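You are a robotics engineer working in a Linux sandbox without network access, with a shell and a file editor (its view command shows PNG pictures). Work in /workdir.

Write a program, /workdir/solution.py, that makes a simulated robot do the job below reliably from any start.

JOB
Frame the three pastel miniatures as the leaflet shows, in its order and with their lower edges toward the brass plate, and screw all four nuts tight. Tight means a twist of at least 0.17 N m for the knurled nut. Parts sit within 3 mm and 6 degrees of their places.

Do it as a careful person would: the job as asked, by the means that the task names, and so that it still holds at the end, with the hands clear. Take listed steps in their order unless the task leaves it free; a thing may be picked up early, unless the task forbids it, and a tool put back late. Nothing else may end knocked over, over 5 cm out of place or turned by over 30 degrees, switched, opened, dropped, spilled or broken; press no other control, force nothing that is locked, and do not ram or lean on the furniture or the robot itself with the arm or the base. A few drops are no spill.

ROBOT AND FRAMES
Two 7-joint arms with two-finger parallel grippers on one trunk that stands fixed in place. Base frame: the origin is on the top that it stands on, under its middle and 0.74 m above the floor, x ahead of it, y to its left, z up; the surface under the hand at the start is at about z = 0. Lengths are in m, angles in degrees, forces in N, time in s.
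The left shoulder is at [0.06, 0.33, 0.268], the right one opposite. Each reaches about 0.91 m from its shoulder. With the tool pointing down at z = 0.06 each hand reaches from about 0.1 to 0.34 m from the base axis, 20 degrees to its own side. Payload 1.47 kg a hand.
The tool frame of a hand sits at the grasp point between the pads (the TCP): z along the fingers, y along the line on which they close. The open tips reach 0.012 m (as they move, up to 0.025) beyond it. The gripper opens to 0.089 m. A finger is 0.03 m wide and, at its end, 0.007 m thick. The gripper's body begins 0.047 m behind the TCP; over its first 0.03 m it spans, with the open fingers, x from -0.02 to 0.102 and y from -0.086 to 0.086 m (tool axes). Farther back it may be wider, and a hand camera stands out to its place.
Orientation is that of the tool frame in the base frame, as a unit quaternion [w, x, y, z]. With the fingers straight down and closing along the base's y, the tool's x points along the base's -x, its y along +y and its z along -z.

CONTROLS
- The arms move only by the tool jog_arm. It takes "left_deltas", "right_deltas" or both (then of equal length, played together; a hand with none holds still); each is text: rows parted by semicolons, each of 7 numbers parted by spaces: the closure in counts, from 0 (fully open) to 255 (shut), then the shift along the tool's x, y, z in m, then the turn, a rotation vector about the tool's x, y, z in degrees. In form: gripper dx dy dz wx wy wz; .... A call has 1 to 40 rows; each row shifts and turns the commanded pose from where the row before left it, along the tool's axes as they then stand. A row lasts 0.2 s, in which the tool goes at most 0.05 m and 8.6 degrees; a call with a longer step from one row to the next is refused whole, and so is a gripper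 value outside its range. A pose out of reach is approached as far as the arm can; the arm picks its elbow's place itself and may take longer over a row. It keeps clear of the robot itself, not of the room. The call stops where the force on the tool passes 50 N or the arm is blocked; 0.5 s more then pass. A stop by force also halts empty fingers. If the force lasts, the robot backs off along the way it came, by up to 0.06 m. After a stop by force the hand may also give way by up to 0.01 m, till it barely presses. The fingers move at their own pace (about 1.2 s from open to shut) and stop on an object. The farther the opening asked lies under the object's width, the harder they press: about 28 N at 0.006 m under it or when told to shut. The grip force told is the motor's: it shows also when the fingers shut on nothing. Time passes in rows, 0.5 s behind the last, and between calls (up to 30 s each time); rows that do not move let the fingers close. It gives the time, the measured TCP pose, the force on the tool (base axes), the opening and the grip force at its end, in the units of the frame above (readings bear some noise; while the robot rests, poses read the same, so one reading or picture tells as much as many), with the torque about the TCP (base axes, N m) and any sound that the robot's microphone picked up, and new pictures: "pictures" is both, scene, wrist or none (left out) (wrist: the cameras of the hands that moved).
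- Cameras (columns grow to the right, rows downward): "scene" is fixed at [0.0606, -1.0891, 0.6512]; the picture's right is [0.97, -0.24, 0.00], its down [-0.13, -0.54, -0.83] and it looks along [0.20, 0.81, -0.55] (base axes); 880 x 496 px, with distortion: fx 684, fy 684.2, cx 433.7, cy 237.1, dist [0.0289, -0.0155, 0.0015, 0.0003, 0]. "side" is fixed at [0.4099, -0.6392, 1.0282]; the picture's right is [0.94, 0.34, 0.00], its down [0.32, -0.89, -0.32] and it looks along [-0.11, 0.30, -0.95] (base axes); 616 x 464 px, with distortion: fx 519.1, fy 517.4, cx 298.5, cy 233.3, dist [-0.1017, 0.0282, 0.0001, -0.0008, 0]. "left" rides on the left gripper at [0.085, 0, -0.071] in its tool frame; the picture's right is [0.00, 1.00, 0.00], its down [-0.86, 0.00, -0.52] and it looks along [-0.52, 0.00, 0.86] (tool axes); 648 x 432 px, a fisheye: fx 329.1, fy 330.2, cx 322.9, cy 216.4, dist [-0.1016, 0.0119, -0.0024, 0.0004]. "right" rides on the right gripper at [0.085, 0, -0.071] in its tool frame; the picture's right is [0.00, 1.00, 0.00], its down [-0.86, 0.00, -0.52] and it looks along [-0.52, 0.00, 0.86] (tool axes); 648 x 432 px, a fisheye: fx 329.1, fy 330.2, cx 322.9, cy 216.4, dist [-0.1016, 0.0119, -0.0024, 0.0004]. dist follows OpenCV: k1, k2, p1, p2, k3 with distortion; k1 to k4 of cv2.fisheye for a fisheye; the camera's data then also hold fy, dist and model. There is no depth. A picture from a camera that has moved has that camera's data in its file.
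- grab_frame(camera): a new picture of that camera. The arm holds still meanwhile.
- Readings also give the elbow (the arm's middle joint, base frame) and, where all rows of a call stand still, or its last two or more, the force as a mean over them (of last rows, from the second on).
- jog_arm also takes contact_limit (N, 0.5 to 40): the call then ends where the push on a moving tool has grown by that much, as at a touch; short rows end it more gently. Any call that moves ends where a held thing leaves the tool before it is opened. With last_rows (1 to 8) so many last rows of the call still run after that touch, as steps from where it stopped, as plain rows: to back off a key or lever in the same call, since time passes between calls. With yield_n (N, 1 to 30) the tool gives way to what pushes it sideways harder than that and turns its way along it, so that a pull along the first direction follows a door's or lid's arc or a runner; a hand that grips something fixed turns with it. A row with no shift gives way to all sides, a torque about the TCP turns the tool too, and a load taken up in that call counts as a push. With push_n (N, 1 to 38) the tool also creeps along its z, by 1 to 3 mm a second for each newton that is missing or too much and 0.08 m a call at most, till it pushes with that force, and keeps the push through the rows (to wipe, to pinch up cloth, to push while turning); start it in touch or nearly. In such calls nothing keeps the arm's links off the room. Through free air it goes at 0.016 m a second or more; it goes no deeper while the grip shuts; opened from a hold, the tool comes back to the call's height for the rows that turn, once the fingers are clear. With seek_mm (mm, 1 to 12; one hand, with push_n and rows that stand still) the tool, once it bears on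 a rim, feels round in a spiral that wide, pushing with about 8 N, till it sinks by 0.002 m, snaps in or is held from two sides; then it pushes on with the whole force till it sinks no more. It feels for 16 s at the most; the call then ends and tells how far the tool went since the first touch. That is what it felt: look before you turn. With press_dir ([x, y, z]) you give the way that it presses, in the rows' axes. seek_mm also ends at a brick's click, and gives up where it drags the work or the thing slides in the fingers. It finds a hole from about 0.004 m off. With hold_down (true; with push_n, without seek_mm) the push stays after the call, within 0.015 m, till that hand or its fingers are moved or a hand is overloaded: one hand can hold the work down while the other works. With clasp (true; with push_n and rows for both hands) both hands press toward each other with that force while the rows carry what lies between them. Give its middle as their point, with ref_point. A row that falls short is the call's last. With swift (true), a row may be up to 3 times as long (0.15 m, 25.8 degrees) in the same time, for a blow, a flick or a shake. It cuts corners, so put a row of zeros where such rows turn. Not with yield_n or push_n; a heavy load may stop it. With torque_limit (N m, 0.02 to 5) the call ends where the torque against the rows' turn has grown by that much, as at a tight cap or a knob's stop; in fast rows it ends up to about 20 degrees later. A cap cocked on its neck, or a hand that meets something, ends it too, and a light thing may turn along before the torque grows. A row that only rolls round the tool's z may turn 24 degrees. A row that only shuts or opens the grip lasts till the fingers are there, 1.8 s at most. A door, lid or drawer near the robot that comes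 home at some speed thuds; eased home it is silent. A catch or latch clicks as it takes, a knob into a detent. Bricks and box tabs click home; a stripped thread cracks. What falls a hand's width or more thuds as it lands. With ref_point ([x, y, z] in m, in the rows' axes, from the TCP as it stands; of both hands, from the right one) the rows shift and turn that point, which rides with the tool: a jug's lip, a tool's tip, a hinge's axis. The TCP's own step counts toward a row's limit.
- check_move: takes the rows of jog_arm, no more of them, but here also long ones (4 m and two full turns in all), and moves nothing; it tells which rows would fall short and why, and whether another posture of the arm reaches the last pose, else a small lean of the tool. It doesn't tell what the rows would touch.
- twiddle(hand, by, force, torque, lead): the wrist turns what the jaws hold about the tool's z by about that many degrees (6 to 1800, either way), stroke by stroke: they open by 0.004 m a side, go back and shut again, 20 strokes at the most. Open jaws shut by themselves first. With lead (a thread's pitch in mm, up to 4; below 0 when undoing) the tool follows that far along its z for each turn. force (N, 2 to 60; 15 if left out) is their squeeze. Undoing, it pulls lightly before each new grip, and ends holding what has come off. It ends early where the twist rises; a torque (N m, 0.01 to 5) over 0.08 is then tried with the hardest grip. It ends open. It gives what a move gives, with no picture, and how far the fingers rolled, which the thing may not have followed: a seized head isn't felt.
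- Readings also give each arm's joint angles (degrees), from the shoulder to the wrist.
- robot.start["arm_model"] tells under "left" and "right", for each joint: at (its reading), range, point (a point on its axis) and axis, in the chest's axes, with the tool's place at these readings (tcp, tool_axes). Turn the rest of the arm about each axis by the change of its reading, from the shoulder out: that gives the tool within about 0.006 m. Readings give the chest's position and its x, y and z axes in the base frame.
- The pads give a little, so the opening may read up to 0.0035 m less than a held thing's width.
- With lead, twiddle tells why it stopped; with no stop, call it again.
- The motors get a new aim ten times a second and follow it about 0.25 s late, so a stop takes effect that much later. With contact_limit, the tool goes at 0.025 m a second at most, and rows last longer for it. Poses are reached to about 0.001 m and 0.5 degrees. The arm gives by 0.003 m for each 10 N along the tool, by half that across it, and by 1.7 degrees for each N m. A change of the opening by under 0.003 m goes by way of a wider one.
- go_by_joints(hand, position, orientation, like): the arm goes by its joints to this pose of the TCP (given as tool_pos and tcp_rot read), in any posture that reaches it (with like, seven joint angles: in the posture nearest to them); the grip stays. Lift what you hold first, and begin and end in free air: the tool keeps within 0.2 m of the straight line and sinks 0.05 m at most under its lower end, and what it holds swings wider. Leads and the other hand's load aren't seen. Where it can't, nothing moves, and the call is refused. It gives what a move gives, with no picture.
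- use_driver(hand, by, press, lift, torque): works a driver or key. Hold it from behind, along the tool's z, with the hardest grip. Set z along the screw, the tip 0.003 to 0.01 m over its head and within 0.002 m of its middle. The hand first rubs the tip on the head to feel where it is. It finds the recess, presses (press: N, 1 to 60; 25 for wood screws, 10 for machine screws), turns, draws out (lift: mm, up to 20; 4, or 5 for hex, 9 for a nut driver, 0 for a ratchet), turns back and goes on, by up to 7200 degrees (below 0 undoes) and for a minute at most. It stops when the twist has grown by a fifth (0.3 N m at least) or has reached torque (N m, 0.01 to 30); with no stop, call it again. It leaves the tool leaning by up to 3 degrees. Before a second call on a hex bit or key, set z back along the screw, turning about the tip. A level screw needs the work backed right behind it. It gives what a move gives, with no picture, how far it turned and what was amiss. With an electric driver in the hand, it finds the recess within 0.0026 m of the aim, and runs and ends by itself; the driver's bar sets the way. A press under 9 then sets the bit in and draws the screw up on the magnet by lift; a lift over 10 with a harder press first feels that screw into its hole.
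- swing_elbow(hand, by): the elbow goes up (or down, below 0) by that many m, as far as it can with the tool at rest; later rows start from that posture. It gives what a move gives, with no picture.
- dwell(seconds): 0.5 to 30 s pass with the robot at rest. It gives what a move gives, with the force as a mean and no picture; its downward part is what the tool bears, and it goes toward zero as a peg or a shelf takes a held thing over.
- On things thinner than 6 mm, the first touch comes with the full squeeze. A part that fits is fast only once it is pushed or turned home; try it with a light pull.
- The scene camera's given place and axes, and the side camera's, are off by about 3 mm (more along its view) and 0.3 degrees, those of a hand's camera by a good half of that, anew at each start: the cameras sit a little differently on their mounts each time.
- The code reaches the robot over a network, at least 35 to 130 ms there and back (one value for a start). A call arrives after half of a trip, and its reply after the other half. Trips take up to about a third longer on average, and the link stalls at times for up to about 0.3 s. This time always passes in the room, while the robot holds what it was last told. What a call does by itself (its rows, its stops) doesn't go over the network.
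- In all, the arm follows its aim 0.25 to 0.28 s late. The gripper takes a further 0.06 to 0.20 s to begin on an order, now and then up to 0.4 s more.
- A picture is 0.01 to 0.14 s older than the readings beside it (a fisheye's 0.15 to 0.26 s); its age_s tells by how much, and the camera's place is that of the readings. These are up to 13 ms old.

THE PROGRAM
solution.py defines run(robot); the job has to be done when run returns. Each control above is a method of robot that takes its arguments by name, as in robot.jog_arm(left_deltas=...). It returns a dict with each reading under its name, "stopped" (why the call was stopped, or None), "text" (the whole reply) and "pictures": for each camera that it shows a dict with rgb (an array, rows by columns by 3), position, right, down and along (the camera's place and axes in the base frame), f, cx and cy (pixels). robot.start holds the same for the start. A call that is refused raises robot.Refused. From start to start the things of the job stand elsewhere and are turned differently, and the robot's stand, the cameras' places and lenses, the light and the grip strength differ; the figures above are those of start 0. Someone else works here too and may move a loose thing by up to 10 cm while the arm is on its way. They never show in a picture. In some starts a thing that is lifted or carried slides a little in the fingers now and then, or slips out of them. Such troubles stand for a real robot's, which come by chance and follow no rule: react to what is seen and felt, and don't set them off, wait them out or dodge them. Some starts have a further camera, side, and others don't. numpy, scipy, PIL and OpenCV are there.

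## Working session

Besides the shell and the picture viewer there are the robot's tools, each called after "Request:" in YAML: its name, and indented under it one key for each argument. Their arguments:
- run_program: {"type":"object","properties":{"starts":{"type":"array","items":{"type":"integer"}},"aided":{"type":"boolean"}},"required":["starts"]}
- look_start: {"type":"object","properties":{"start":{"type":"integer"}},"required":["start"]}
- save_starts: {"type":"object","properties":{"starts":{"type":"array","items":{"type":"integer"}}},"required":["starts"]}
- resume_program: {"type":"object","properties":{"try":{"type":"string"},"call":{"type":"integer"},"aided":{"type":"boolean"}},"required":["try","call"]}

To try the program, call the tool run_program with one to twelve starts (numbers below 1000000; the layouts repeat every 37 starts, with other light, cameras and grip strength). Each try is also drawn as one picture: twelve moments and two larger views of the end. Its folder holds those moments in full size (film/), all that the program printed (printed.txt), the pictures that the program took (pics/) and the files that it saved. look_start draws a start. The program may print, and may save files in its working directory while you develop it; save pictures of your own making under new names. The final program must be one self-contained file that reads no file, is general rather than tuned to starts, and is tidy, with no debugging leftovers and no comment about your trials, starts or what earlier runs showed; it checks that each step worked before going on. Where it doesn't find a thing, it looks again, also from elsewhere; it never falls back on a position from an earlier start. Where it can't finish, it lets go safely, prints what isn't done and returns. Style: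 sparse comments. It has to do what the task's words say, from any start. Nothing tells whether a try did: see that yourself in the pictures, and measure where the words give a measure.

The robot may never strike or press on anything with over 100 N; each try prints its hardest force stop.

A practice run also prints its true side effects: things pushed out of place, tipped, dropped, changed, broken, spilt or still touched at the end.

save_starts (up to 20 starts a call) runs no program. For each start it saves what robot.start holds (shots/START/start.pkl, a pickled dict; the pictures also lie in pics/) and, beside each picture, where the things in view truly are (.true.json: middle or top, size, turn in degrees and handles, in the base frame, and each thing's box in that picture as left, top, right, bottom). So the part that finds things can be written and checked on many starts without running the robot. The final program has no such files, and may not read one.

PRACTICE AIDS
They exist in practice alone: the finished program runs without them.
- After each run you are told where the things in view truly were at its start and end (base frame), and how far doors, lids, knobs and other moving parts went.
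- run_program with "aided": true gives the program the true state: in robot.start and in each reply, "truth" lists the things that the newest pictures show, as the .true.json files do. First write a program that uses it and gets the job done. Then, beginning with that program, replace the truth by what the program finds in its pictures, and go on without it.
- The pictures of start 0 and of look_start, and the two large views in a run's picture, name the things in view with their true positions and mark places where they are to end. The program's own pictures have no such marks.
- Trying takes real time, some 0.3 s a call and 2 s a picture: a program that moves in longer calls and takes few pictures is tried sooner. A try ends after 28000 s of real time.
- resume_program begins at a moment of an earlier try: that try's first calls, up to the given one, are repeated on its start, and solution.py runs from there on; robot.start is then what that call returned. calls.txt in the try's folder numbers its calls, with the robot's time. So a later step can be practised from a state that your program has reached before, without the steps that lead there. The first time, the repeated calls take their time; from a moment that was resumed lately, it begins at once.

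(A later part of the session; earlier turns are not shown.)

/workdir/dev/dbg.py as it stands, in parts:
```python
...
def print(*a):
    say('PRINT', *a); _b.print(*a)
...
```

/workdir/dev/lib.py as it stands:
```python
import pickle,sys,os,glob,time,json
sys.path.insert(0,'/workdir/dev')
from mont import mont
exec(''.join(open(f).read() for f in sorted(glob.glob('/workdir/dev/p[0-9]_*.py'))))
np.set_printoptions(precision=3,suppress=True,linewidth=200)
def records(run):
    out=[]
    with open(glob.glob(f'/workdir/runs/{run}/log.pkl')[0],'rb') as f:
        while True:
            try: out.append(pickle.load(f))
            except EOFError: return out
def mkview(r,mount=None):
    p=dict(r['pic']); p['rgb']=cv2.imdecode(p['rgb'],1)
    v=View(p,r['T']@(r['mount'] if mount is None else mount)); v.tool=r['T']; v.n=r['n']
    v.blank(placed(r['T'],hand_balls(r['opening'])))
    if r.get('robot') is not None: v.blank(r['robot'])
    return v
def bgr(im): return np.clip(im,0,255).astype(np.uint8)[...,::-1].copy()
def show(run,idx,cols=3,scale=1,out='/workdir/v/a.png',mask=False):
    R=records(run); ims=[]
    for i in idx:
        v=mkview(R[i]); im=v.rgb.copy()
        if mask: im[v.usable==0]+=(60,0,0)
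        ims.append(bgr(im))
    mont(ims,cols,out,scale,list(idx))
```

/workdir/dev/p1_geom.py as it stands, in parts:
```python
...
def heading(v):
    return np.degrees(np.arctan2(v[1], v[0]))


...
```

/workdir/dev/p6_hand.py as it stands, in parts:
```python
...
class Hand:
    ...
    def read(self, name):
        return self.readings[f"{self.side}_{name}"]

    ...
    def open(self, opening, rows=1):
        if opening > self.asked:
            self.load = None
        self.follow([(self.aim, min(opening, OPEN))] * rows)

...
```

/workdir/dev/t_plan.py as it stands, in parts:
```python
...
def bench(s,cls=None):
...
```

View /workdir/start0/pics/000_scene.png

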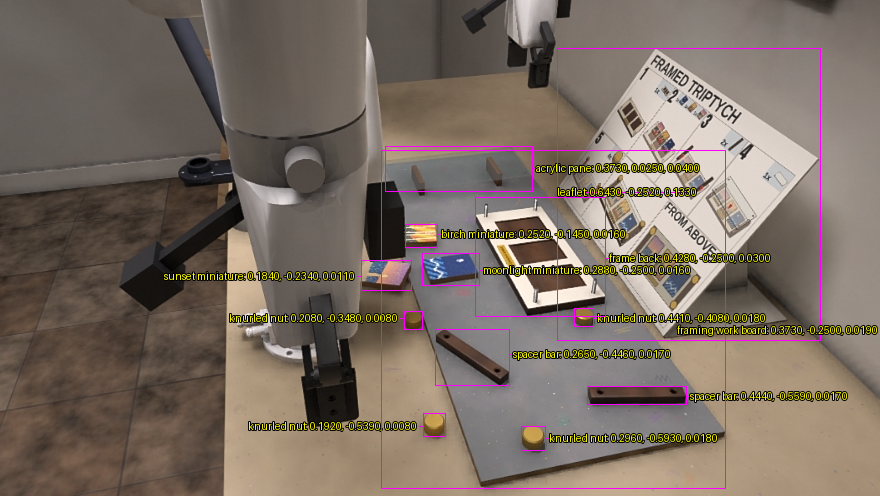

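View /workdir/start0/pics/000_left.png

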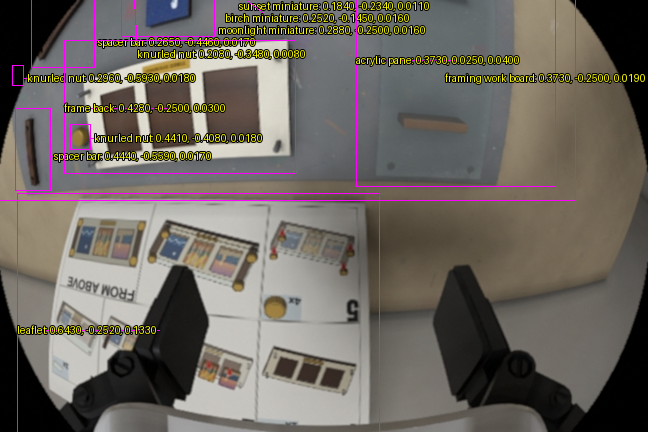

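```bash
cd /workdir && sed -n 1,62p runs/009_start4/log.txt | cut -c1-230; head -20 runs/009_start4/calls.txt | cut -c1-200; grep -n "go_by" runs/009_start4/calls.txt | sed -n 15,30p | cut -c1-400; sed -n 1,60p dev/old/xlib.py
```

```text
    r go_ 6 [-0.12   -0.642   0.2798] o0.0889 F [0.2, 0.2, -0.4] [-116  -23   -3  131   -1   72    1]   swing<go<can_go<<genexpr>
    l go_ 7 [ 0.4624 -0.0152  0.3228] o0.0887 F [-0.5, 0.2, 0.2] [  30   10   12   89   -2   81 -138]   swing<go<can_go<look_at
    l go_ 9 [ 0.3977 -0.1968  0.2311] o0.0887 F [0.0, 0.7, 0.1] [  48   36   14   67   -8   81 -124]   swing<go<can_go<look_at
    l go_ 10 [ 0.3604 -0.3154  0.1374] o0.0887 F [-0.4, 0.3, 0.1] [  64   64    3   32   -3   84 -140]   swing<go<can_go<look_at
    view 0 l look<look_at<calibrate<run<<module>
    l go_ 14 [ 0.3442 -0.1842  0.1861] o0.0887 F [-0.1, -0.6, -0.4] [ 61  24   0  92   0  64 -74]   swing<go<can_go<look_at
    view 1 l look<look_at<calibrate<run<<module>
    l go_ 18 [ 0.311  -0.2126  0.1191] o0.0887 F [-0.2, -0.2, 0.2] [64 31  1 93 -1 56  0]   swing<go<can_go<look_at
    view 2 l look<look_at<calibrate<run<<module>
    l go_ 22 [ 0.3055 -0.3026  0.1864] o0.0887 F [0.0, -0.7, 0.1] [69 47 -1 54  1 78 73]   swing<go<can_go<look_at
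    view 3 l look<look_at<calibrate<run<<module>
    l go_ 25 [ 0.3181 -0.2353  0.1377] o0.0887 F [0.3, -0.2, 0.0] [ 66  34  -1  85   0  61 140]   swing<go<can_go<look_at
    view 4 l look<look_at<calibrate<run<<module>
leaflet [0.0218 0.1274 0.006 ] 1.0
    l go_ 29 [ 0.319  -0.2346  0.197 ] o0.0887 F [0.2, 0.4, 0.5] [ 66  31  -1  79   0  69 140]   swing<go<can_go<look_at
    l go_ 31 [ 0.3669 -0.1134  0.2847] o0.0887 F [0.8, -0.6, 0.4] [ 58   2  -4 109   5  56 136]   swing<go<can_go<look_at
    l go_ 33 [ 0.0995 -0.1491  0.2814] o0.0887 F [-0.1, -0.3, -0.9] [ 87 -16  -2 134  -1  38 136]   swing<go<can_go<look_at
    l go_ 35 [ 0.0988 -0.1484  0.222 ] o0.0887 F [0.4, -0.4, -0.1] [ 86 -12   0 140  -1  27 136]   swing<go<can_go<look_at
    view 5 l look<look_at<run<<module>
    l go_ 38 [0.4553 0.1656 0.2458] o0.0887 F [0.2, -0.4, 0.2] [ 23 -18   0 136   0  50  68]   swing<go<can_go<<genexpr>
    l go_ 40 [0.335  0.5623 0.2799] o0.0887 F [0.4, 0.0, -0.5] [-39 -23  -1 131   0  72   0]   swing<go<can_go<<genexpr>
    r go_ 43 [ 0.2562 -0.5998  0.2076] o0.0889 F [0.0, 0.0, 0.2] [-52 -26  -2 145  -1  60  68]   swing<go<can_go<look_at
    r go_ 46 [ 0.3469 -0.2706  0.1376] o0.0889 F [0.6, -0.9, -0.5] [ 12 -28   0 159   0  49 135]   swing<go<can_go<look_at
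    view 6 r look<look_at<calibrate<run<<module>
    r go_ 49 [ 0.3138 -0.1821  0.1864] o0.0889 F [0.6, -0.5, -0.9] [ 30 -33   0 154   0  59  83]   swing<go<can_go<look_at
    view 7 r look<look_at<calibrate<run<<module>
    r go_ 53 [ 0.289  -0.2618  0.1183] o0.0889 F [0.0, 0.4, -0.3] [ 16 -40   0 170   0  50   0]   swing<go<can_go<look_at
    view 8 r look<look_at<calibrate<run<<module>
    r go_ 57 [ 0.3266 -0.322   0.1856] o0.0889 F [0.2, -0.1, 0.3] [  3 -40  -1 158  -1  62 -84]   swing<go<can_go<look_at
    view 9 r look<look_at<calibrate<run<<module>
    r go_ 60 [ 0.3607 -0.2134  0.1372] o0.0889 F [-0.2, -0.4, 0.6] [  22  -21   -1  154   -1   47 -135]   swing<go<can_go<look_at
    view 10 r look<look_at<calibrate<run<<module>
    r go_ 64 [0.2082 0.0274 0.2473] o0.0889 F [0.6, 0.6, -0.1] [ 66 -17   1 131   0  66 -91]   swing<go<can_go<look_at
    view 11 r look<look_at<run<<module>
    r go_ 70 [ 0.3386 -0.3805  0.2675] o0.0889 F [0.6, 0.6, 0.3] [-11 -39   0 144   0  75  22]   swing<go<can_go<look_at
    r go_ 73 [ 0.0663 -0.5218  0.2473] o0.0889 F [0.8, -0.5, -0.4] [-88 -62   0 158   0  84 134]   swing<go<can_go<look_at
    view 12 r look<look_at<run<<module>
    r go_ 80 [ 0.3062 -0.5512  0.2478] o0.0889 F [-0.2, -0.7, -0.2] [ -39  -28   -2  140   -1   68 -134]   swing<go<can_go<look_at
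    view 13 r look<look_at<run<<module>
10 parts
PART sunset [ 0.209 -0.291  0.021] tilt 0
    r jog 83 [ 0.306  -0.5511  0.2477] o0.0760 F [-1.0, 0.1, 0.6]   {"right joints allow a turn about the tool's z of": [360.0, -110.0]} follow<open<reach_for<take
    r go_ 85 [ 0.5164 -0.3664  0.3232] o0.0760 F [-0.3, 0.0, 0.0] [  26  -36  -26  152   70    6 -144]   swing<go<can_go<reach_for
    r go_ 87 [ 0.2086 -0.2907  0.1162] o0.0760 F [-0.7, 0.0, 0.7] [  87  -43  -47  163  142  -55 -155]   swing<go<can_go<reach_for
    view 14 r look<take<run<<module>
    r jog 90 [ 0.2464 -0.325   0.1268] o0.0760 F [-0.2, 0.6, -0.5]   {"right joints allow a turn about the tool's z of": [360.0, -40.0]} follow<move<sidestep<take
    view 15 r look<take<run<<module>
    r jog 92 [ 0.2088 -0.2915  0.0645] o0.0760 F [0.8, -1.0, 0.5]   {"right joints allow a turn about the tool's z of": [180.0, -50.0]} follow<move<take<run
    view 16 r look<take<run<<module>
    r jog 94 [ 0.2088 -0.2904  0.0619] o0.0760 F [0.5, 0.3, -1.3]   {"right joints allow a turn about the tool's z of": [110.0, -50.0]} follow<take<run<<module>
    r jog 98 [ 0.2091 -0.2908  0.0363] o0.0760 F [0.0, 0.2, 0.7]   {"right joints allow a turn about the tool's z of": [90.0, -30.0]} feel<take<run<<module>
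    r jog 100 [ 0.2091 -0.2909  0.0365] o0.0540 F [0.3, -0.1, 0.6]   {"right joints allow a turn about the tool's z of": [100.0, -40.0]} follow<open<take<run
    r jog 102 [ 0.2092 -0.2914  0.1112] o0.0540 F [-0.1, -0.5, -0.9]   {"right joints allow a turn about the tool's z of": [180.0, -60.0]} follow<move<take<run
took right 0 0.5 True
   !! r go_by_joints go_by_joints was refused: it found no way there; nothing moved swing<go<line_up<insert o 0.054 [ 0.2092 -0.2914  0.1112]
   !! r go_by_joints go_by_joints was refused: it found no way there; nothing moved swing<go<line_up<insert o 0.054 [ 0.2092 -0.2914  0.1112]
   !! r go_by_joints go_by_joints was refused: it found no way there; nothing moved swing<go<line_up<insert o 0.054 [ 0.2092 -0.2914  0.1112]
   !! r go_by_joints go_by_joints was refused: it found no way there; nothing moved swing<go<line_up<insert o 0.054 [ 0.2092 -0.2914  0.1112]
TROUBLE go_by_joints was refused: it found no way there; nothing moved
    r jog 104 [ 0.2091 -0.2914  0.1108] o0.0642 F [-0.4, -0.6, 0.8]   {"right joints allow a turn about the tool's z of": [180.0, -60.0]} follow<open<run<<module>
    r jog 105 [ 0.2091 -0.2904  0.1713] o0.0642 F [0.2, 0.1, -0.5]   {"right joints allow a turn about the tool's z of": [170.0, -50.0]} follow<move<run<<module>
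PART sunset [ 0.209 -0.291  0.021] tilt 0
1 5.6 s go_by_joints
2 6.7 s go_by_joints
3 8.8 s go_by_joints
4 10.4 s go_by_joints
5 11.5 s dwell
6 11.7 s grab_frame
7 13.9 s go_by_joints
8 15.0 s dwell
9 15.1 s grab_frame
10 17.5 s go_by_joints
11 18.6 s dwell
12 18.7 s grab_frame
13 21.9 s go_by_joints
14 23.0 s dwell
15 23.1 s grab_frame
16 25.3 s go_by_joints
17 26.4 s dwell
18 26.6 s grab_frame
19 29.1 s go_by_joints
20 30.7 s go_by_joints
27:27 43.4 s go_by_joints
28:28 45.7 s go_by_joints
31:31 48.8 s go_by_joints
34:34 53.3 s go_by_joints
37:37 57.2 s go_by_joints
40:40 60.3 s go_by_joints
43:43 64.4 s go_by_joints
46:46 69.5 s go_by_joints
47:47 72.6 s go_by_joints
50:50 80.1 s go_by_joints
54:54 85.0 s go_by_joints
55:55 87.3 s go_by_joints
71:71 107.5 s go_by_joints
87:87 129.7 s go_by_joints
100:100 146.2 s go_by_joints
104:104 152.2 s go_by_joints

import pickle, time
np.set_printoptions(precision=4,suppress=True,linewidth=200)
class H:
    def __init__(s,robot,side,state):
        s.r=robot; s.side=side; s.st=state; s.grip=0 if s.g('opening')>0.087 else int(np.clip(round((0.0889-s.g('opening'))/0.0003496)+(40 if s.g('gripper_force')>5 else 0),0,255)); s.aim=s.T
        d=robot.start
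        am=d.get('arm_model') or pickle.load(open('/workdir/shots/0/start.pkl','rb'))['arm_model']
        s.chain=Chain(am[side],pose(d['chest position'],np.array(d['chest axes']).T))
    def g(s,k): return s.st[s.side+'_'+k]
    @property
    def T(s):
        w,x,y,z=s.g('tcp_rot'); return pose(s.g('tool_pos'),Rotation.from_quat([x,y,z,w]).as_matrix())
    @property
    def q(s): return np.radians(s.g('joint angles'))
    def rep(s,tag,r,T=None):
        s.st.update(r); e=''
        if T is not None: e='err %s %s'%(np.round((s.T[:3,3]-T[:3,3])*1000,1),np.round(np.degrees(rotvec(s.T[:3,:3]@T[:3,:3].T)),2))
        print(s.side[0],tag,s.T[:3,3],e,'STOP '+r['stopped'] if r['stopped'] else '','F',s.g('ft_force'),'M',s.g('wrist_torque'),'o',s.g('opening'),s.g('gripper_force'),np.round(np.degrees(s.q)).astype(int),'t',r['time'])
        if T is not None: s.aim=T if not r['stopped'] and gap(T,s.T)[0]<0.004 else s.T
        extra={k:v for k,v in r.items() if not k.startswith(('left_','right_','chest','text','time','truth','pictures','stopped','left joints','right joints'))}
        if extra: print('    ',extra)
        return r
    def rows(s,T,step=0.04,rstep=8,T0=None):
        T0=s.aim if T0 is None else T0
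        rv=rotvec(T0[:3,:3].T@T[:3,:3]); d=T[:3,3]-T0[:3,3]
        n=int(max(1,np.ceil(np.linalg.norm(d)/step),np.ceil(np.degrees(np.linalg.norm(rv))/rstep)))
        out=[];R=T0[:3,:3]
        for i in range(n):
            out.append('%d %.5f %.5f %.5f %.3f %.3f %.3f'%(s.grip,*(R.T@d/n),*np.degrees(rv/n)))
            R=R@cv2.Rodrigues(rv/n)[0]
        return out
    def move(s,T,step=0.04,rstep=8,still=0,**kw):
        rows=s.rows(T,step,rstep)+['%d 0 0 0 0 0 0'%s.grip]*still
        return s.rep('jog',s.r.jog_arm(**{s.side+'_deltas':';'.join(rows[:40])},**kw),T)
    def by(s,d,**kw): return s.move(shifted(s.aim,d),**kw)
    def setgrip(s,g,n=1,**kw):
        s.grip=int(g); return s.rep('grip',s.r.jog_arm(**{s.side+'_deltas':';'.join(['%d 0 0 0 0 0 0'%s.grip]*n)},**kw))
    def open(s,w,n=1): return s.setgrip(np.clip(round((0.0889-w)/0.0889*254),0,255),n)
    def natural(s,T):
        d=T[:3,3]-s.chain.shoulder; sg=s.chain.axes[0][2]
        best=None
        for j7 in (-120,0,120):
            seed=np.radians([sg*heading(d),0,0,120,0,60,j7]); q=s.chain.solve(T,seed,rest=seed)
            if q is not None and (best is None or abs(q[2])+abs(q[4])<abs(best[2])+abs(best[4])): best=q
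        return best
    def go(s,T,q=None):
        q=s.natural(T) if q is None else q
        x,y,z,w=Rotation.from_matrix(T[:3,:3]).as_quat()
        kw={} if q is None else dict(like=[float(v) for v in np.degrees(q).round(1)])
        print('   like',kw)
        try: return s.rep('go',s.r.go_by_joints(hand=s.side,position=[float(v) for v in T[:3,3]],orientation=[float(v) for v in (w,x,y,z)],**kw),T)
        except s.r.Refused as e: print('REFUSED',e)
    def shot(s,tag='',cam=None):
        r=s.r.grab_frame(camera=cam or s.side)
        s.st.setdefault('log',[]).append(dict(tag=tag,side=cam or s.side,T=s.T,q=s.q,opening=s.g('opening'),pic=r['pictures'][cam or s.side],truth=r.get('truth')))
        return r
def setup(robot):
    st=dict(robot.start); return H(robot,'left',st),H(robot,'right',st),st
def savelog(st): pickle.dump(st.get('log',[]),open('log.pkl','wb'))
```

```bash
cd /workdir && sed -n 80,260p runs/009_start4/log.txt | grep -v "view\|jog" | cut -c1-170 | head -70; cat > /tmp/t1.py <<'E'
exec(open('/workdir/dev/t_plan.py').read().split("if __name__")[0])
for s in range(37):
    b=bench(s); o=[]
    for p in b.parts[1:]:
        d=[np.linalg.norm((p.T[:3,3]-h.chain.shoulder)[:2]) for h in b.hands]
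        if not any(0.23<x<0.7 for x in d): o.append('%s l%.2f r%.2f'%(p.name,*d))
    print(s,np.round(b.frame[:2,3],2),round(heading(b.frame[:3,0])),o)
E
python3 /tmp/t1.py
```

```text
PART birch [ 0.047 -0.488  0.011] tilt 0
    r go_ 130 [ 0.0471 -0.4876  0.1063] o0.0763 F [0.2, 0.1, 0.7] [ -22  -41  -50  163  141  -53 -157]   swing<go<can_go<reach_for
took right 0 0.5 True
    r go_ 146 [ 0.1822 -0.6423  0.1649] o0.0540 F [0.6, 0.3, 0.3] [  -8  -41  -39  163  104  -33 -154]   swing<go<line_up<insert
   !! r go_by_joints go_by_joints was refused: it found no way there; nothing moved swing<go<line_up<insert o 0.054 [ 0.1822 -0.6423  0.1649]
   !! r go_by_joints go_by_joints was refused: it found no way there; nothing moved swing<go<line_up<insert o 0.054 [ 0.1822 -0.6423  0.1649]
   !! r go_by_joints go_by_joints was refused: it found no way there; nothing moved swing<go<line_up<insert o 0.054 [ 0.1822 -0.6423  0.1649]
   !! r go_by_joints go_by_joints was refused: it found no way there; nothing moved swing<go<line_up<insert o 0.054 [ 0.1822 -0.6423  0.1649]
TROUBLE go_by_joints was refused: it found no way there; nothing moved
PART birch [ 0.047 -0.488  0.011] tilt 0
    r go_ 152 [ 0.0468 -0.4873  0.1062] o0.0757 F [0.1, 0.3, 0.0] [ -22  -41  -50  163  141  -53 -157]   swing<go<can_go<reach_for
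TROUBLE no hand can get at the birch
PART moonlight [ 0.201 -0.195  0.021] tilt 0
    r go_ 165 [ 0.2219 -0.424   0.1541] o0.0762 F [-0.7, 0.3, -0.6] [ 41 -38 -49 153 148 -59 -53]   swing<go<can_go<reach_for
    r go_ 168 [ 0.2009 -0.1944  0.1187] o0.0762 F [0.2, 0.1, 0.5] [100 -21 -45 152 159 -46  55]   swing<go<can_go<reach_for
took right 0 0.8 True
   !! r go_by_joints go_by_joints was refused: it found no way there; nothing moved swing<go<line_up<insert o 0.0538 [ 0.2015 -0.1947  0.1137]
   !! r go_by_joints go_by_joints was refused: it found no way there; nothing moved swing<go<line_up<insert o 0.0538 [ 0.2015 -0.1947  0.1137]
   !! r go_by_joints go_by_joints was refused: it found no way there; nothing moved swing<go<line_up<insert o 0.0538 [ 0.2015 -0.1947  0.1137]
   !! r go_by_joints go_by_joints was refused: it found no way there; nothing moved swing<go<line_up<insert o 0.0538 [ 0.2015 -0.1947  0.1137]
TROUBLE go_by_joints was refused: it found no way there; nothing moved
PART moonlight [ 0.201 -0.195  0.021] tilt 0
    r go_ 188 [ 0.201  -0.1947  0.1192] o0.0761 F [-0.3, -0.2, 0.4] [105 -23 -48 152 156 -47  58]   swing<go<can_go<reach_for
took right 0 0.8 True
   !! r go_by_joints go_by_joints was refused: it found no way there; nothing moved swing<go<line_up<insert o 0.0539 [ 0.2017 -0.1944  0.1131]
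   !! r go_by_joints go_by_joints was refused: it found no way there; nothing moved swing<go<line_up<insert o 0.0539 [ 0.2017 -0.1944  0.1131]
   !! r go_by_joints go_by_joints was refused: it found no way there; nothing moved swing<go<line_up<insert o 0.0539 [ 0.2017 -0.1944  0.1131]
   !! r go_by_joints go_by_joints was refused: it found no way there; nothing moved swing<go<line_up<insert o 0.0539 [ 0.2017 -0.1944  0.1131]
TROUBLE go_by_joints was refused: it found no way there; nothing moved
PART bar [ 0.067 -0.177  0.013] tilt 0
    r go_ 213 [ 0.0665 -0.1765  0.1088] o0.0400 F [1.0, 0.3, 0.1] [ 142  -31  -39  161  154  -46 -119]   swing<go<can_go<reach_for
took right 0 0.5 True
   !! r go_by_joints go_by_joints was refused: it found no way there; nothing moved swing<go<line_up<insert o 0.018 [ 0.0673 -0.1775  0.114 ]
   !! r go_by_joints go_by_joints was refused: it found no way there; nothing moved swing<go<line_up<insert o 0.018 [ 0.0673 -0.1775  0.114 ]
   !! r go_by_joints go_by_joints was refused: it found no way there; nothing moved swing<go<line_up<insert o 0.018 [ 0.0673 -0.1775  0.114 ]
   !! r go_by_joints go_by_joints was refused: it found no way there; nothing moved swing<go<line_up<insert o 0.018 [ 0.0673 -0.1775  0.114 ]
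TROUBLE go_by_joints was refused: it found no way there; nothing moved
PART bar [ 0.067 -0.177  0.013] tilt 0
    r go_ 234 [ 0.0669 -0.1771  0.1092] o0.0404 F [0.0, -0.5, -0.2] [ 142  -31  -38  162  154  -47 -119]   swing<go<can_go<reach_for
took right 0 0.5 True
   !! r go_by_joints go_by_joints was refused: it found no way there; nothing moved swing<go<line_up<insert o 0.0182 [ 0.0708 -0.1794  0.1143]
   !! r go_by_joints go_by_joints was refused: it found no way there; nothing moved swing<go<line_up<insert o 0.0182 [ 0.0708 -0.1794  0.1143]
   !! r go_by_joints go_by_joints was refused: it found no way there; nothing moved swing<go<line_up<insert o 0.0182 [ 0.0708 -0.1794  0.1143]
   !! r go_by_joints go_by_joints was refused: it found no way there; nothing moved swing<go<line_up<insert o 0.0182 [ 0.0708 -0.1794  0.1143]
TROUBLE go_by_joints was refused: it found no way there; nothing moved
PART bar [ 0.242 -0.625  0.023] tilt 0
    r go_ 256 [ 0.3298 -0.1129  0.2125] o0.0402 F [-0.2, -0.3, -0.4] [ 87 -32 -22 154 120 -34 -45]   swing<go<can_go<reach_for
    r go_ 258 [ 0.5025 -0.245   0.2678] o0.0402 F [0.9, -0.2, -0.1] [ 40 -26 -16 153  80  -9  23]   swing<go<can_go<reach_for
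    r go_ 260 [ 0.4887 -0.4573  0.2153] o0.0402 F [-0.7, -0.3, 0.0] [-10 -20  -7 152  40  17  91]   swing<go<can_go<reach_for
    r go_ 262 [ 0.2415 -0.6249  0.1192] o0.0402 F [0.8, 0.5, -0.2] [-56 -14  -3 151  -1  42 159]   swing<go<can_go<reach_for
TROUBLE the fingers met something on their way to the bar
PART bar [ 0.243 -0.624  0.023] tilt 0
    r go_ 277 [ 0.2429 -0.6241  0.1192] o0.0405 F [0.1, -0.6, 0.4] [-55 -14  -3 151  -1  42 160]   swing<go<can_go<reach_for
TROUBLE the fingers met something on their way to the bar
PART nut [ 0.4382 -0.515   0.0196] tilt 31
    r go_ 296 [ 0.4534 -0.5119  0.1112] o0.0472 F [0.1, -1.0, 0.2] [-20  13  -1 120  -9  63  -8]   swing<go<can_go<reach_for
    r go_ 305 [ 0.4524 -0.5118  0.1508] o0.0472 F [0.0, 0.3, -0.2] [-17   9  -5 117  -7  68 -11]   swing<go<can_go<reach_for
    r go_ 307 [ 0.4777 -0.5519  0.1495] o0.0472 F [-0.3, -0.1, 0.3] [-25   6  -3 124   0  50  42]   swing<go<can_go<reach_for
    r go_ 308 [ 0.4782 -0.5521  0.109 ] o0.0472 F [0.3, -0.3, -0.3] [-25  10  -3 126   0  44  42]   swing<go<can_go<reach_for
took right 0 0.5 True
    r go_ 324 [ 0.4789 -0.5509  0.1539] o0.0249 F [0.4, -0.2, -1.4] [-26   6  -2 123   0  51  42]   swing<go<line_up<run
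    r go_ 326 [ 0.2815 -0.1309  0.1488] o0.0249 F [-0.3, -0.6, 0.0] [ 39 -29   3 157   2  51 131]   swing<go<line_up<run
    r go_ 328 [ 0.282  -0.1312  0.1086] o0.0249 F [-0.7, 0.0, -1.0] [ 39 -23   3 161   2  42 130]   swing<go<line_up<run
    r go_ 336 [ 0.396  -0.4836  0.1196] o0.0249 F [0.6, -0.4, -0.2] [-25  -9   0 147   1  43  20]   swing<go<lay_down<run
    r go_ 339 [ 0.0482 -0.7699  0.1088] o0.0249 F [-0.5, 0.3, -0.6] [-90   5  -2 133   0  43 -92]   swing<go<lay_down<run
0 [ 0.43 -0.25] -90 []
1 [0.43 0.15] -90 []
2 [ 0.43 -0.25] -90 ['bar l0.87 r0.21', 'nut l0.79 r0.17']
3 [0.43 0.15] -90 []
4 [ 0.33 -0.25] -90 ['birch l0.82 r0.16']
5 [ 0.55 -0.23] -45 ['bar l1.05 r0.75']
6 [0.43 0.15] -90 []
7 [ 0.43 -0.2 ] -90 []
8 [ 0.43 -0.25] -90 ['birch l0.71 r0.14']
9 [ 0.43 -0.25] -90 ['nut l0.76 r0.16']
10 [ 0.43 -0.2 ] -90 []
11 [0.43 0.15] -90 []
12 [ 0.55 -0.23] -45 ['bar l1.11 r0.77', 'nut l1.00 r0.75', 'nut l1.07 r0.71']
13 [ 0.43 -0.25] -90 ['birch l0.78 r0.18']
14 [ 0.43 -0.2 ] -90 ['moonlight l0.73 r0.15', 'nut l0.81 r0.20']
15 [ 0.43 -0.25] -90 ['moonlight l0.81 r0.19']
16 [ 0.43 -0.25] -90 ['birch l0.72 r0.22', 'moonlight l0.79 r0.18']
17 [ 0.43 -0.2 ] -90 ['sunset l0.85 r0.21', 'nut l0.73 r0.20', 'nut l0.77 r0.18', 'nut l0.76 r0.14']
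18 [ 0.43 -0.25] -90 ['sunset l0.75 r0.23', 'nut l0.73 r0.15', 'nut l0.85 r0.23']
19 [0.43 0.15] -90 []
20 [ 0.43 -0.25] -90 ['sunset l0.74 r0.16']
21 [ 0.43 -0.25] -90 ['moonlight l0.76 r0.18', 'bar l0.84 r0.20']
22 [ 0.43 -0.25] -90 ['moonlight l0.72 r0.19', 'nut l0.87 r0.23']
23 [ 0.55 -0.23] -45 []
24 [0.43 0.15] -90 []
25 [ 0.43 -0.25] -90 ['sunset l0.77 r0.17', 'nut l0.85 r0.22']
26 [ 0.55 -0.23] -45 ['bar l1.04 r0.72', 'nut l1.12 r0.73']
27 [ 0.55 -0.23] -45 ['bar l1.09 r0.71']
28 [ 0.55 -0.23] -45 ['bar l0.99 r0.73', 'bar l1.07 r0.72', 'nut l1.12 r0.74']
29 [ 0.43 -0.25] -90 ['nut l0.78 r0.17']
30 [ 0.43 -0.25] -90 ['nut l0.79 r0.18', 'nut l0.85 r0.22', 'nut l0.75 r0.21']
31 [ 0.55 -0.23] -45 ['bar l1.09 r0.73', 'nut l0.99 r0.72', 'nut l1.10 r0.71']
32 [0.43 0.15] -90 []
33 [0.43 0.25] -90 ['moonlight l0.22 r0.78']
34 [ 0.43 -0.2 ] -90 ['nut l0.84 r0.21', 'nut l0.73 r0.18']
35 [ 0.43 -0.3 ] -90 ['sunset l0.82 r0.22', 'birch l0.76 r0.21']
36 [ 0.43 -0.25] -90 ['sunset l0.71 r0.16']
```

```bash
cd /workdir && tail -40 runs/007_start32/log.txt | cut -c1-260; ls runs/007_start32/pics | tail -12
```

```text
   miss z [ 0.3304 -0.4696 -3.1999]
l grip [0.4282 0.0333 0.0502]   F [-0.2, -2.2, 2.7] M [0.04, 0.01, 0.0] o 0.0246 0.2 [ 40  17  -2 128   0  35  38] t 174.9
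l jog [0.4279 0.0336 0.1304] err [-0.1 -1.4  1.2] [ 0.11 -0.11 -0.11]  F [0.3, -0.8, -0.5] M [0.02, 0.0, 0.0] o 0.0246 0.1 [ 40   8  -1 125   0  48  39] t 176.5
[([0.466, -0.138, 0.017], -174.0, 0), ([0.428, 0.27, 0.032], -90.0, 0)] [([0.428, 0.151, 0.03], -90.0, 0)]
   like {'like': [-16.5, -22.0, -2.6, 135.0, -1.0, 67.0, -18.5]}
l go [0.3993 0.4498 0.25  ] err [-0.7 -0.2  0. ] [ 0.   -0.23 -0.11]  F [0.4, -0.3, 0.5] M [-0.01, -0.01, -0.03] o 0.0246 0.1 [-16 -22  -3 135  -1  67 -18] t 178.5
0.17529881989960033 [-39.8148  36.2807   0.7269  86.6824  15.9932 119.1091 105.3741]
l grip [0.3996 0.4493 0.25  ]   F [0.8, 0.6, -0.7] M [0.01, -0.02, 0.0] o 0.0567 0.0 [-16 -22  -3 135  -1  67 -18] t 180.0
   like {'like': [-39.8, 36.3, 0.7, 86.7, 16.0, 119.1, 105.4]}
l go [0.3894 0.5076 0.1775] err [-0.  -0.8 -0.5] [ 0.19  0.11 -0.11]  F [-0.8, 0.2, 0.4] M [-0.05, 0.0, 0.0] o 0.0567 0.1 [-38  36  -2  87  17 119 105] t 183.2
l jog [0.3894 0.5085 0.0769] err [-0.   0.1  1.9] [ 0.14 -0.04 -0.15]  F [0.2, -0.3, 0.7] M [0.0, -0.02, 0.0] o 0.0567 0.0 [-37  46  -2  88  16 108 101] t 185.0
l jog [0.3694 0.4803 0.0593] err [-0.2  0.2  1.2] [ 0.11 -0.13 -0.09]  F [0.2, 0.6, 0.4] M [0.02, 0.0, 0.01] o 0.0567 0.1 [-36  42  -2  98  17 102 100] t 187.9
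l path [0.3788 0.4872 0.0702] err [ 0.6 -0.2 -0.1] [-0.09  0.   -0.11]  F [0.3, 0.2, -1.2] M [-0.01, 0.02, -0.02] o 0.0122 0.2 [-38  55  -1  82  18 120 110] t 192.6
[([0.372, 0.417, 0.047], 1.0, 15)]
l path [0.3775 0.4882 0.0668] err [-0.5  0.   0.4] [ 0.06 -0.05 -0.12]  F [-0.1, -0.6, 0.1] M [0.05, 0.04, 0.03] o 0.0038 25.8 [-38  55  -2  82  18 119 110] t 194.2
l jog [0.3777 0.4878 0.1453] err [-0.3 -0.4 -1.1] [ 0.04 -0.13 -0.05]  F [-0.5, -0.1, -2.0] M [0.1, 0.0, -0.02] o 0.0038 26.3 [-37  46  -2  84  19 126 112] t 195.9
[([0.37, 0.416, 0.126], 1.0, 15)]
0.009811793561340328 [  69.941   -73.0259 -106.2457  175.2704  152.8599   29.8693   26.6235]
   like {'like': [69.9, -73.0, -106.2, 175.3, 152.9, 29.9, 26.6]}
l go [0.3642 0.1588 0.1462] err [ 0.2 -0.2 -0.2] [ 0.08  0.13 -0.13]  F [-0.7, -0.5, -1.1] M [0.0, 0.1, 0.01] o 0.0038 25.8 [  70  -71 -104  176  152   31   30] t 202.6
[([0.437, 0.152, 0.13], 91.0, 12)]
l jog [0.3636 0.1598 0.1319] err [ 1.3  0.8 56.2] [-0.22  3.14 -0.07]  F [0.2, -0.9, -0.9] M [-0.01, 0.11, 0.03] o 0.0038 25.7 [  73  -71 -110  175  145   33   32] t 203.5
     {'left hand out of reach, approached as far as the arm can': "row 1 (row 1: the arm would meet the robot's body; short by 0.003 m and 0.0 degrees)"}
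   like {'like': [35.0, 16.4, 5.9, 112.5, -2.1, 51.2, -47.9]}
r go [0.4592 0.0094 0.1329] err [ 1.2 -1.2 -0.6] [-0.24  0.08  0.4 ]  F [1.5, -4.3, 0.3] M [-0.07, -0.02, 0.17] o 0.0888 0.0 [ 34  17   7 112  -3  52 -48] t 205.8
r jog [0.4588 0.0092 0.1326] err [ 0.8 -1.4 -0.9] [-0.24  0.08  0.49]  F [0.3, -3.8, -0.1] M [-0.05, 0.03, 0.16] o 0.0888 0.0 [ 34  16   7 113  -3  51 -48] t 206.8
[([0.436, 0.154, 0.116], 91.0, 12)] [0.4298 0.1563 0.1205]
   like {'like': [45.2, 28.6, 5.6, 79.7, -2.8, 71.8, -39.0]}
r go [0.453  0.1316 0.2124] err [-5.  -2.4 -8. ] [-0.08  0.08  1.78] STOP stopped (left hand): the held thing left the tool; the commanded pose is now the measured one F [0.3, 0.0, 1.9] M [0.0, 0.01, 0.0] o 0.0888 0.0 [ 44  28   7  82  -4  70 -40] t 208.5
     {'the left wrist leant on something, up to 30 N': ''}
r jog [0.4522 0.1312 0.2108] err [-0.8 -0.4 -1.6] [-0.08  0.24 -0.16]  F [0.2, 0.4, 0.3] M [0.01, 0.0, 0.03] o 0.0888 0.0 [ 44  28   7  82  -4  70 -40] t 209.4
[([0.428, 0.224, 0.048], 111.0, 5)] [0.4299 0.1551 0.122 ]
   like {'like': [53.4, 27.7, -2.9, 80.9, 1.4, 71.4, 20.4]}
r go [0.4405 0.1439 0.2202] err [-0.2 -0.1 -0.2] [-0.06  0.22 -0.09]  F [-0.2, -0.4, 0.1] M [-0.02, 0.0, 0.01] o 0.0888 0.1 [52 28 -1 81  0 72 21] t 211.6
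r jog [0.4409 0.1441 0.2204] err [ 0.2  0.1 -0. ] [-0.06  0.22  0.02]  F [-0.2, 0.2, 0.1] M [-0.02, 0.02, 0.0] o 0.0888 0.1 [52 28 -1 81  0 72 21] t 212.6
[([0.428, 0.224, 0.048], 111.0, 5)] [0.43   0.1549 0.122 ]
   like {'like': [48.9, 42.2, 5.5, 72.2, -4.1, 65.8, -35.3]}
r go [0.4586 0.1908 0.1338] err [0.6 0.2 0.3] [ 0.    0.16 -0.16]  F [1.0, 1.4, 0.2] M [-0.04, 0.06, 0.03] o 0.0888 0.0 [ 48  42   8  72  -6  66 -34] t 214.6
r jog [0.4581 0.1907 0.1336] err [0.1 0.1 0.1] [ 0.    0.   -0.08]  F [0.7, 0.3, 0.2] M [0.01, 0.01, 0.0] o 0.0888 0.1 [ 48  42   8  72  -6  66 -34] t 215.6
[([0.428, 0.224, 0.048], 111.0, 5)] [0.43   0.1549 0.122 ]
159_left.json
159_left.png
161_scene.json
161_scene.png
165_right.json
165_right.png
168_right.json
168_right.png
171_right.json
171_right.png
175_right.json
175_right.png
```

```bash
cd /workdir && cat > /tmp/t1.py <<'E'
exec(open('/workdir/dev/lib.py').read())
for run in ('009_start11','009_start27','009_start4'):
    R=records(run); print(run,' '.join('%d:%s%s'%(r['n'],r['tag'].split('<')[1][:4],('/'+r['load'][:3]) if r['load'] else '') for r in R))
show('009_start11',[14,15,16,17,18,19,32,33,34,35,36,37],3,0.8)
E
python3 /tmp/t1.py; cat dev/mont.py
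```

```text
009_start11 0:look 1:look 2:look 3:look 4:look 5:look 6:look 7:look 8:look 9:look 10:look 11:look 12:look 13:look 14:take 15:take 16:take 17:line/sun 18:line/sun 19:run 20:take 21:take 22:take 23:line/bir 24:line/bir 25:run 26:take 27:take 28:take 29:line/moo 30:line/moo 31:run 32:take 33:take 34:take 35:line/bar 36:line/bar 37:run 38:take 39:take 40:take 41:line/bar 42:line/bar 43:run 44:take 45:take 46:take 47:line/nut 48:line/nut 49:lay_/nut 50:run 51:take 52:take 53:take 54:line/nut 55:line/nut 56:lay_/nut 57:run 58:take 59:take 60:take 61:take 62:take 63:take 64:take 65:take 66:line/nut 67:line/nut 68:lay_/nut 69:run
009_start27 0:look 1:look 2:look 3:look 4:look 5:look 6:look 7:look 8:look 9:look 10:look 11:look 12:look 13:look 14:take 15:take 16:take 17:line/sun 18:line/sun 19:run 20:take 21:take 22:take 23:line/bir 24:line/bir 25:run 26:take 27:take 28:take 29:line/moo 30:line/moo 31:run 32:take 33:take 34:take 35:line/bar 36:line/bar 37:run 38:take 39:take 40:take 41:line/bar 42:line/bar 43:run 44:take 45:take 46:take 47:take 48:take 49:take 50:line/nut 51:line/nut 52:lay_/nut 53:run 54:take 55:take 56:take 57:lay_/nut 58:run 59:take 60:take 61:take 62:lay_/nut 63:run 64:take 65:take 66:take 67:line/nut 68:line/nut 69:lay_/nut 70:run
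009_start4 0:look 1:look 2:look 3:look 4:look 5:look 6:look 7:look 8:look 9:look 10:look 11:look 12:look 13:look 14:take 15:take 16:take 17:take 18:take 19:take 20:take 21:take 22:take 23:take 24:take 25:take 26:take 27:take 28:take 29:take 30:take 31:take 32:take 33:take 34:take 35:take 36:take 37:take 38:take 39:take 40:take 41:take 42:take 43:take 44:take 45:take 46:take 47:take 48:take 49:line/nut 50:line/nut 51:lay_/nut 52:run 53:take 54:take 55:take 56:line/nut 57:line/nut 58:lay_/nut 59:run 60:take 61:take 62:take 63:line/nut 64:line/nut 65:lay_/nut 66:run 67:take 68:take 69:take 70:line/nut 71:line/nut 72:lay_/nut 73:run
import sys, cv2, numpy as np
def mont(files, cols, out, scale=1.0, labels=None):
    ims=[]
    for i,f in enumerate(files):
        im=cv2.imread(f) if isinstance(f,str) else f
        if im is None: im=np.zeros((100,100,3),np.uint8)
        im=cv2.resize(im,None,fx=scale,fy=scale,interpolation=cv2.INTER_AREA if scale<1 else cv2.INTER_CUBIC)
        if labels: cv2.putText(im,str(labels[i]),(4,16),0,0.55,(0,255,255),1,cv2.LINE_AA)
        ims.append(im)
    h=max(i.shape[0] for i in ims); w=max(i.shape[1] for i in ims)
    rows=(len(ims)+cols-1)//cols
    M=np.zeros((rows*h,cols*w,3),np.uint8)
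    for i,im in enumerate(ims):
        r,c=divmod(i,cols); M[r*h:r*h+im.shape[0],c*w:c*w+im.shape[1]]=im
    cv2.imwrite(out,M)
if __name__=='__main__':
    out=sys.argv[1]; cols=int(sys.argv[2]); sc=float(sys.argv[3]); fs=sys.argv[4:]
    mont(fs,cols,out,sc,[f.split('/')[-1][:-4] if 'shots' not in f else f.split('/')[1] for f in fs])
```

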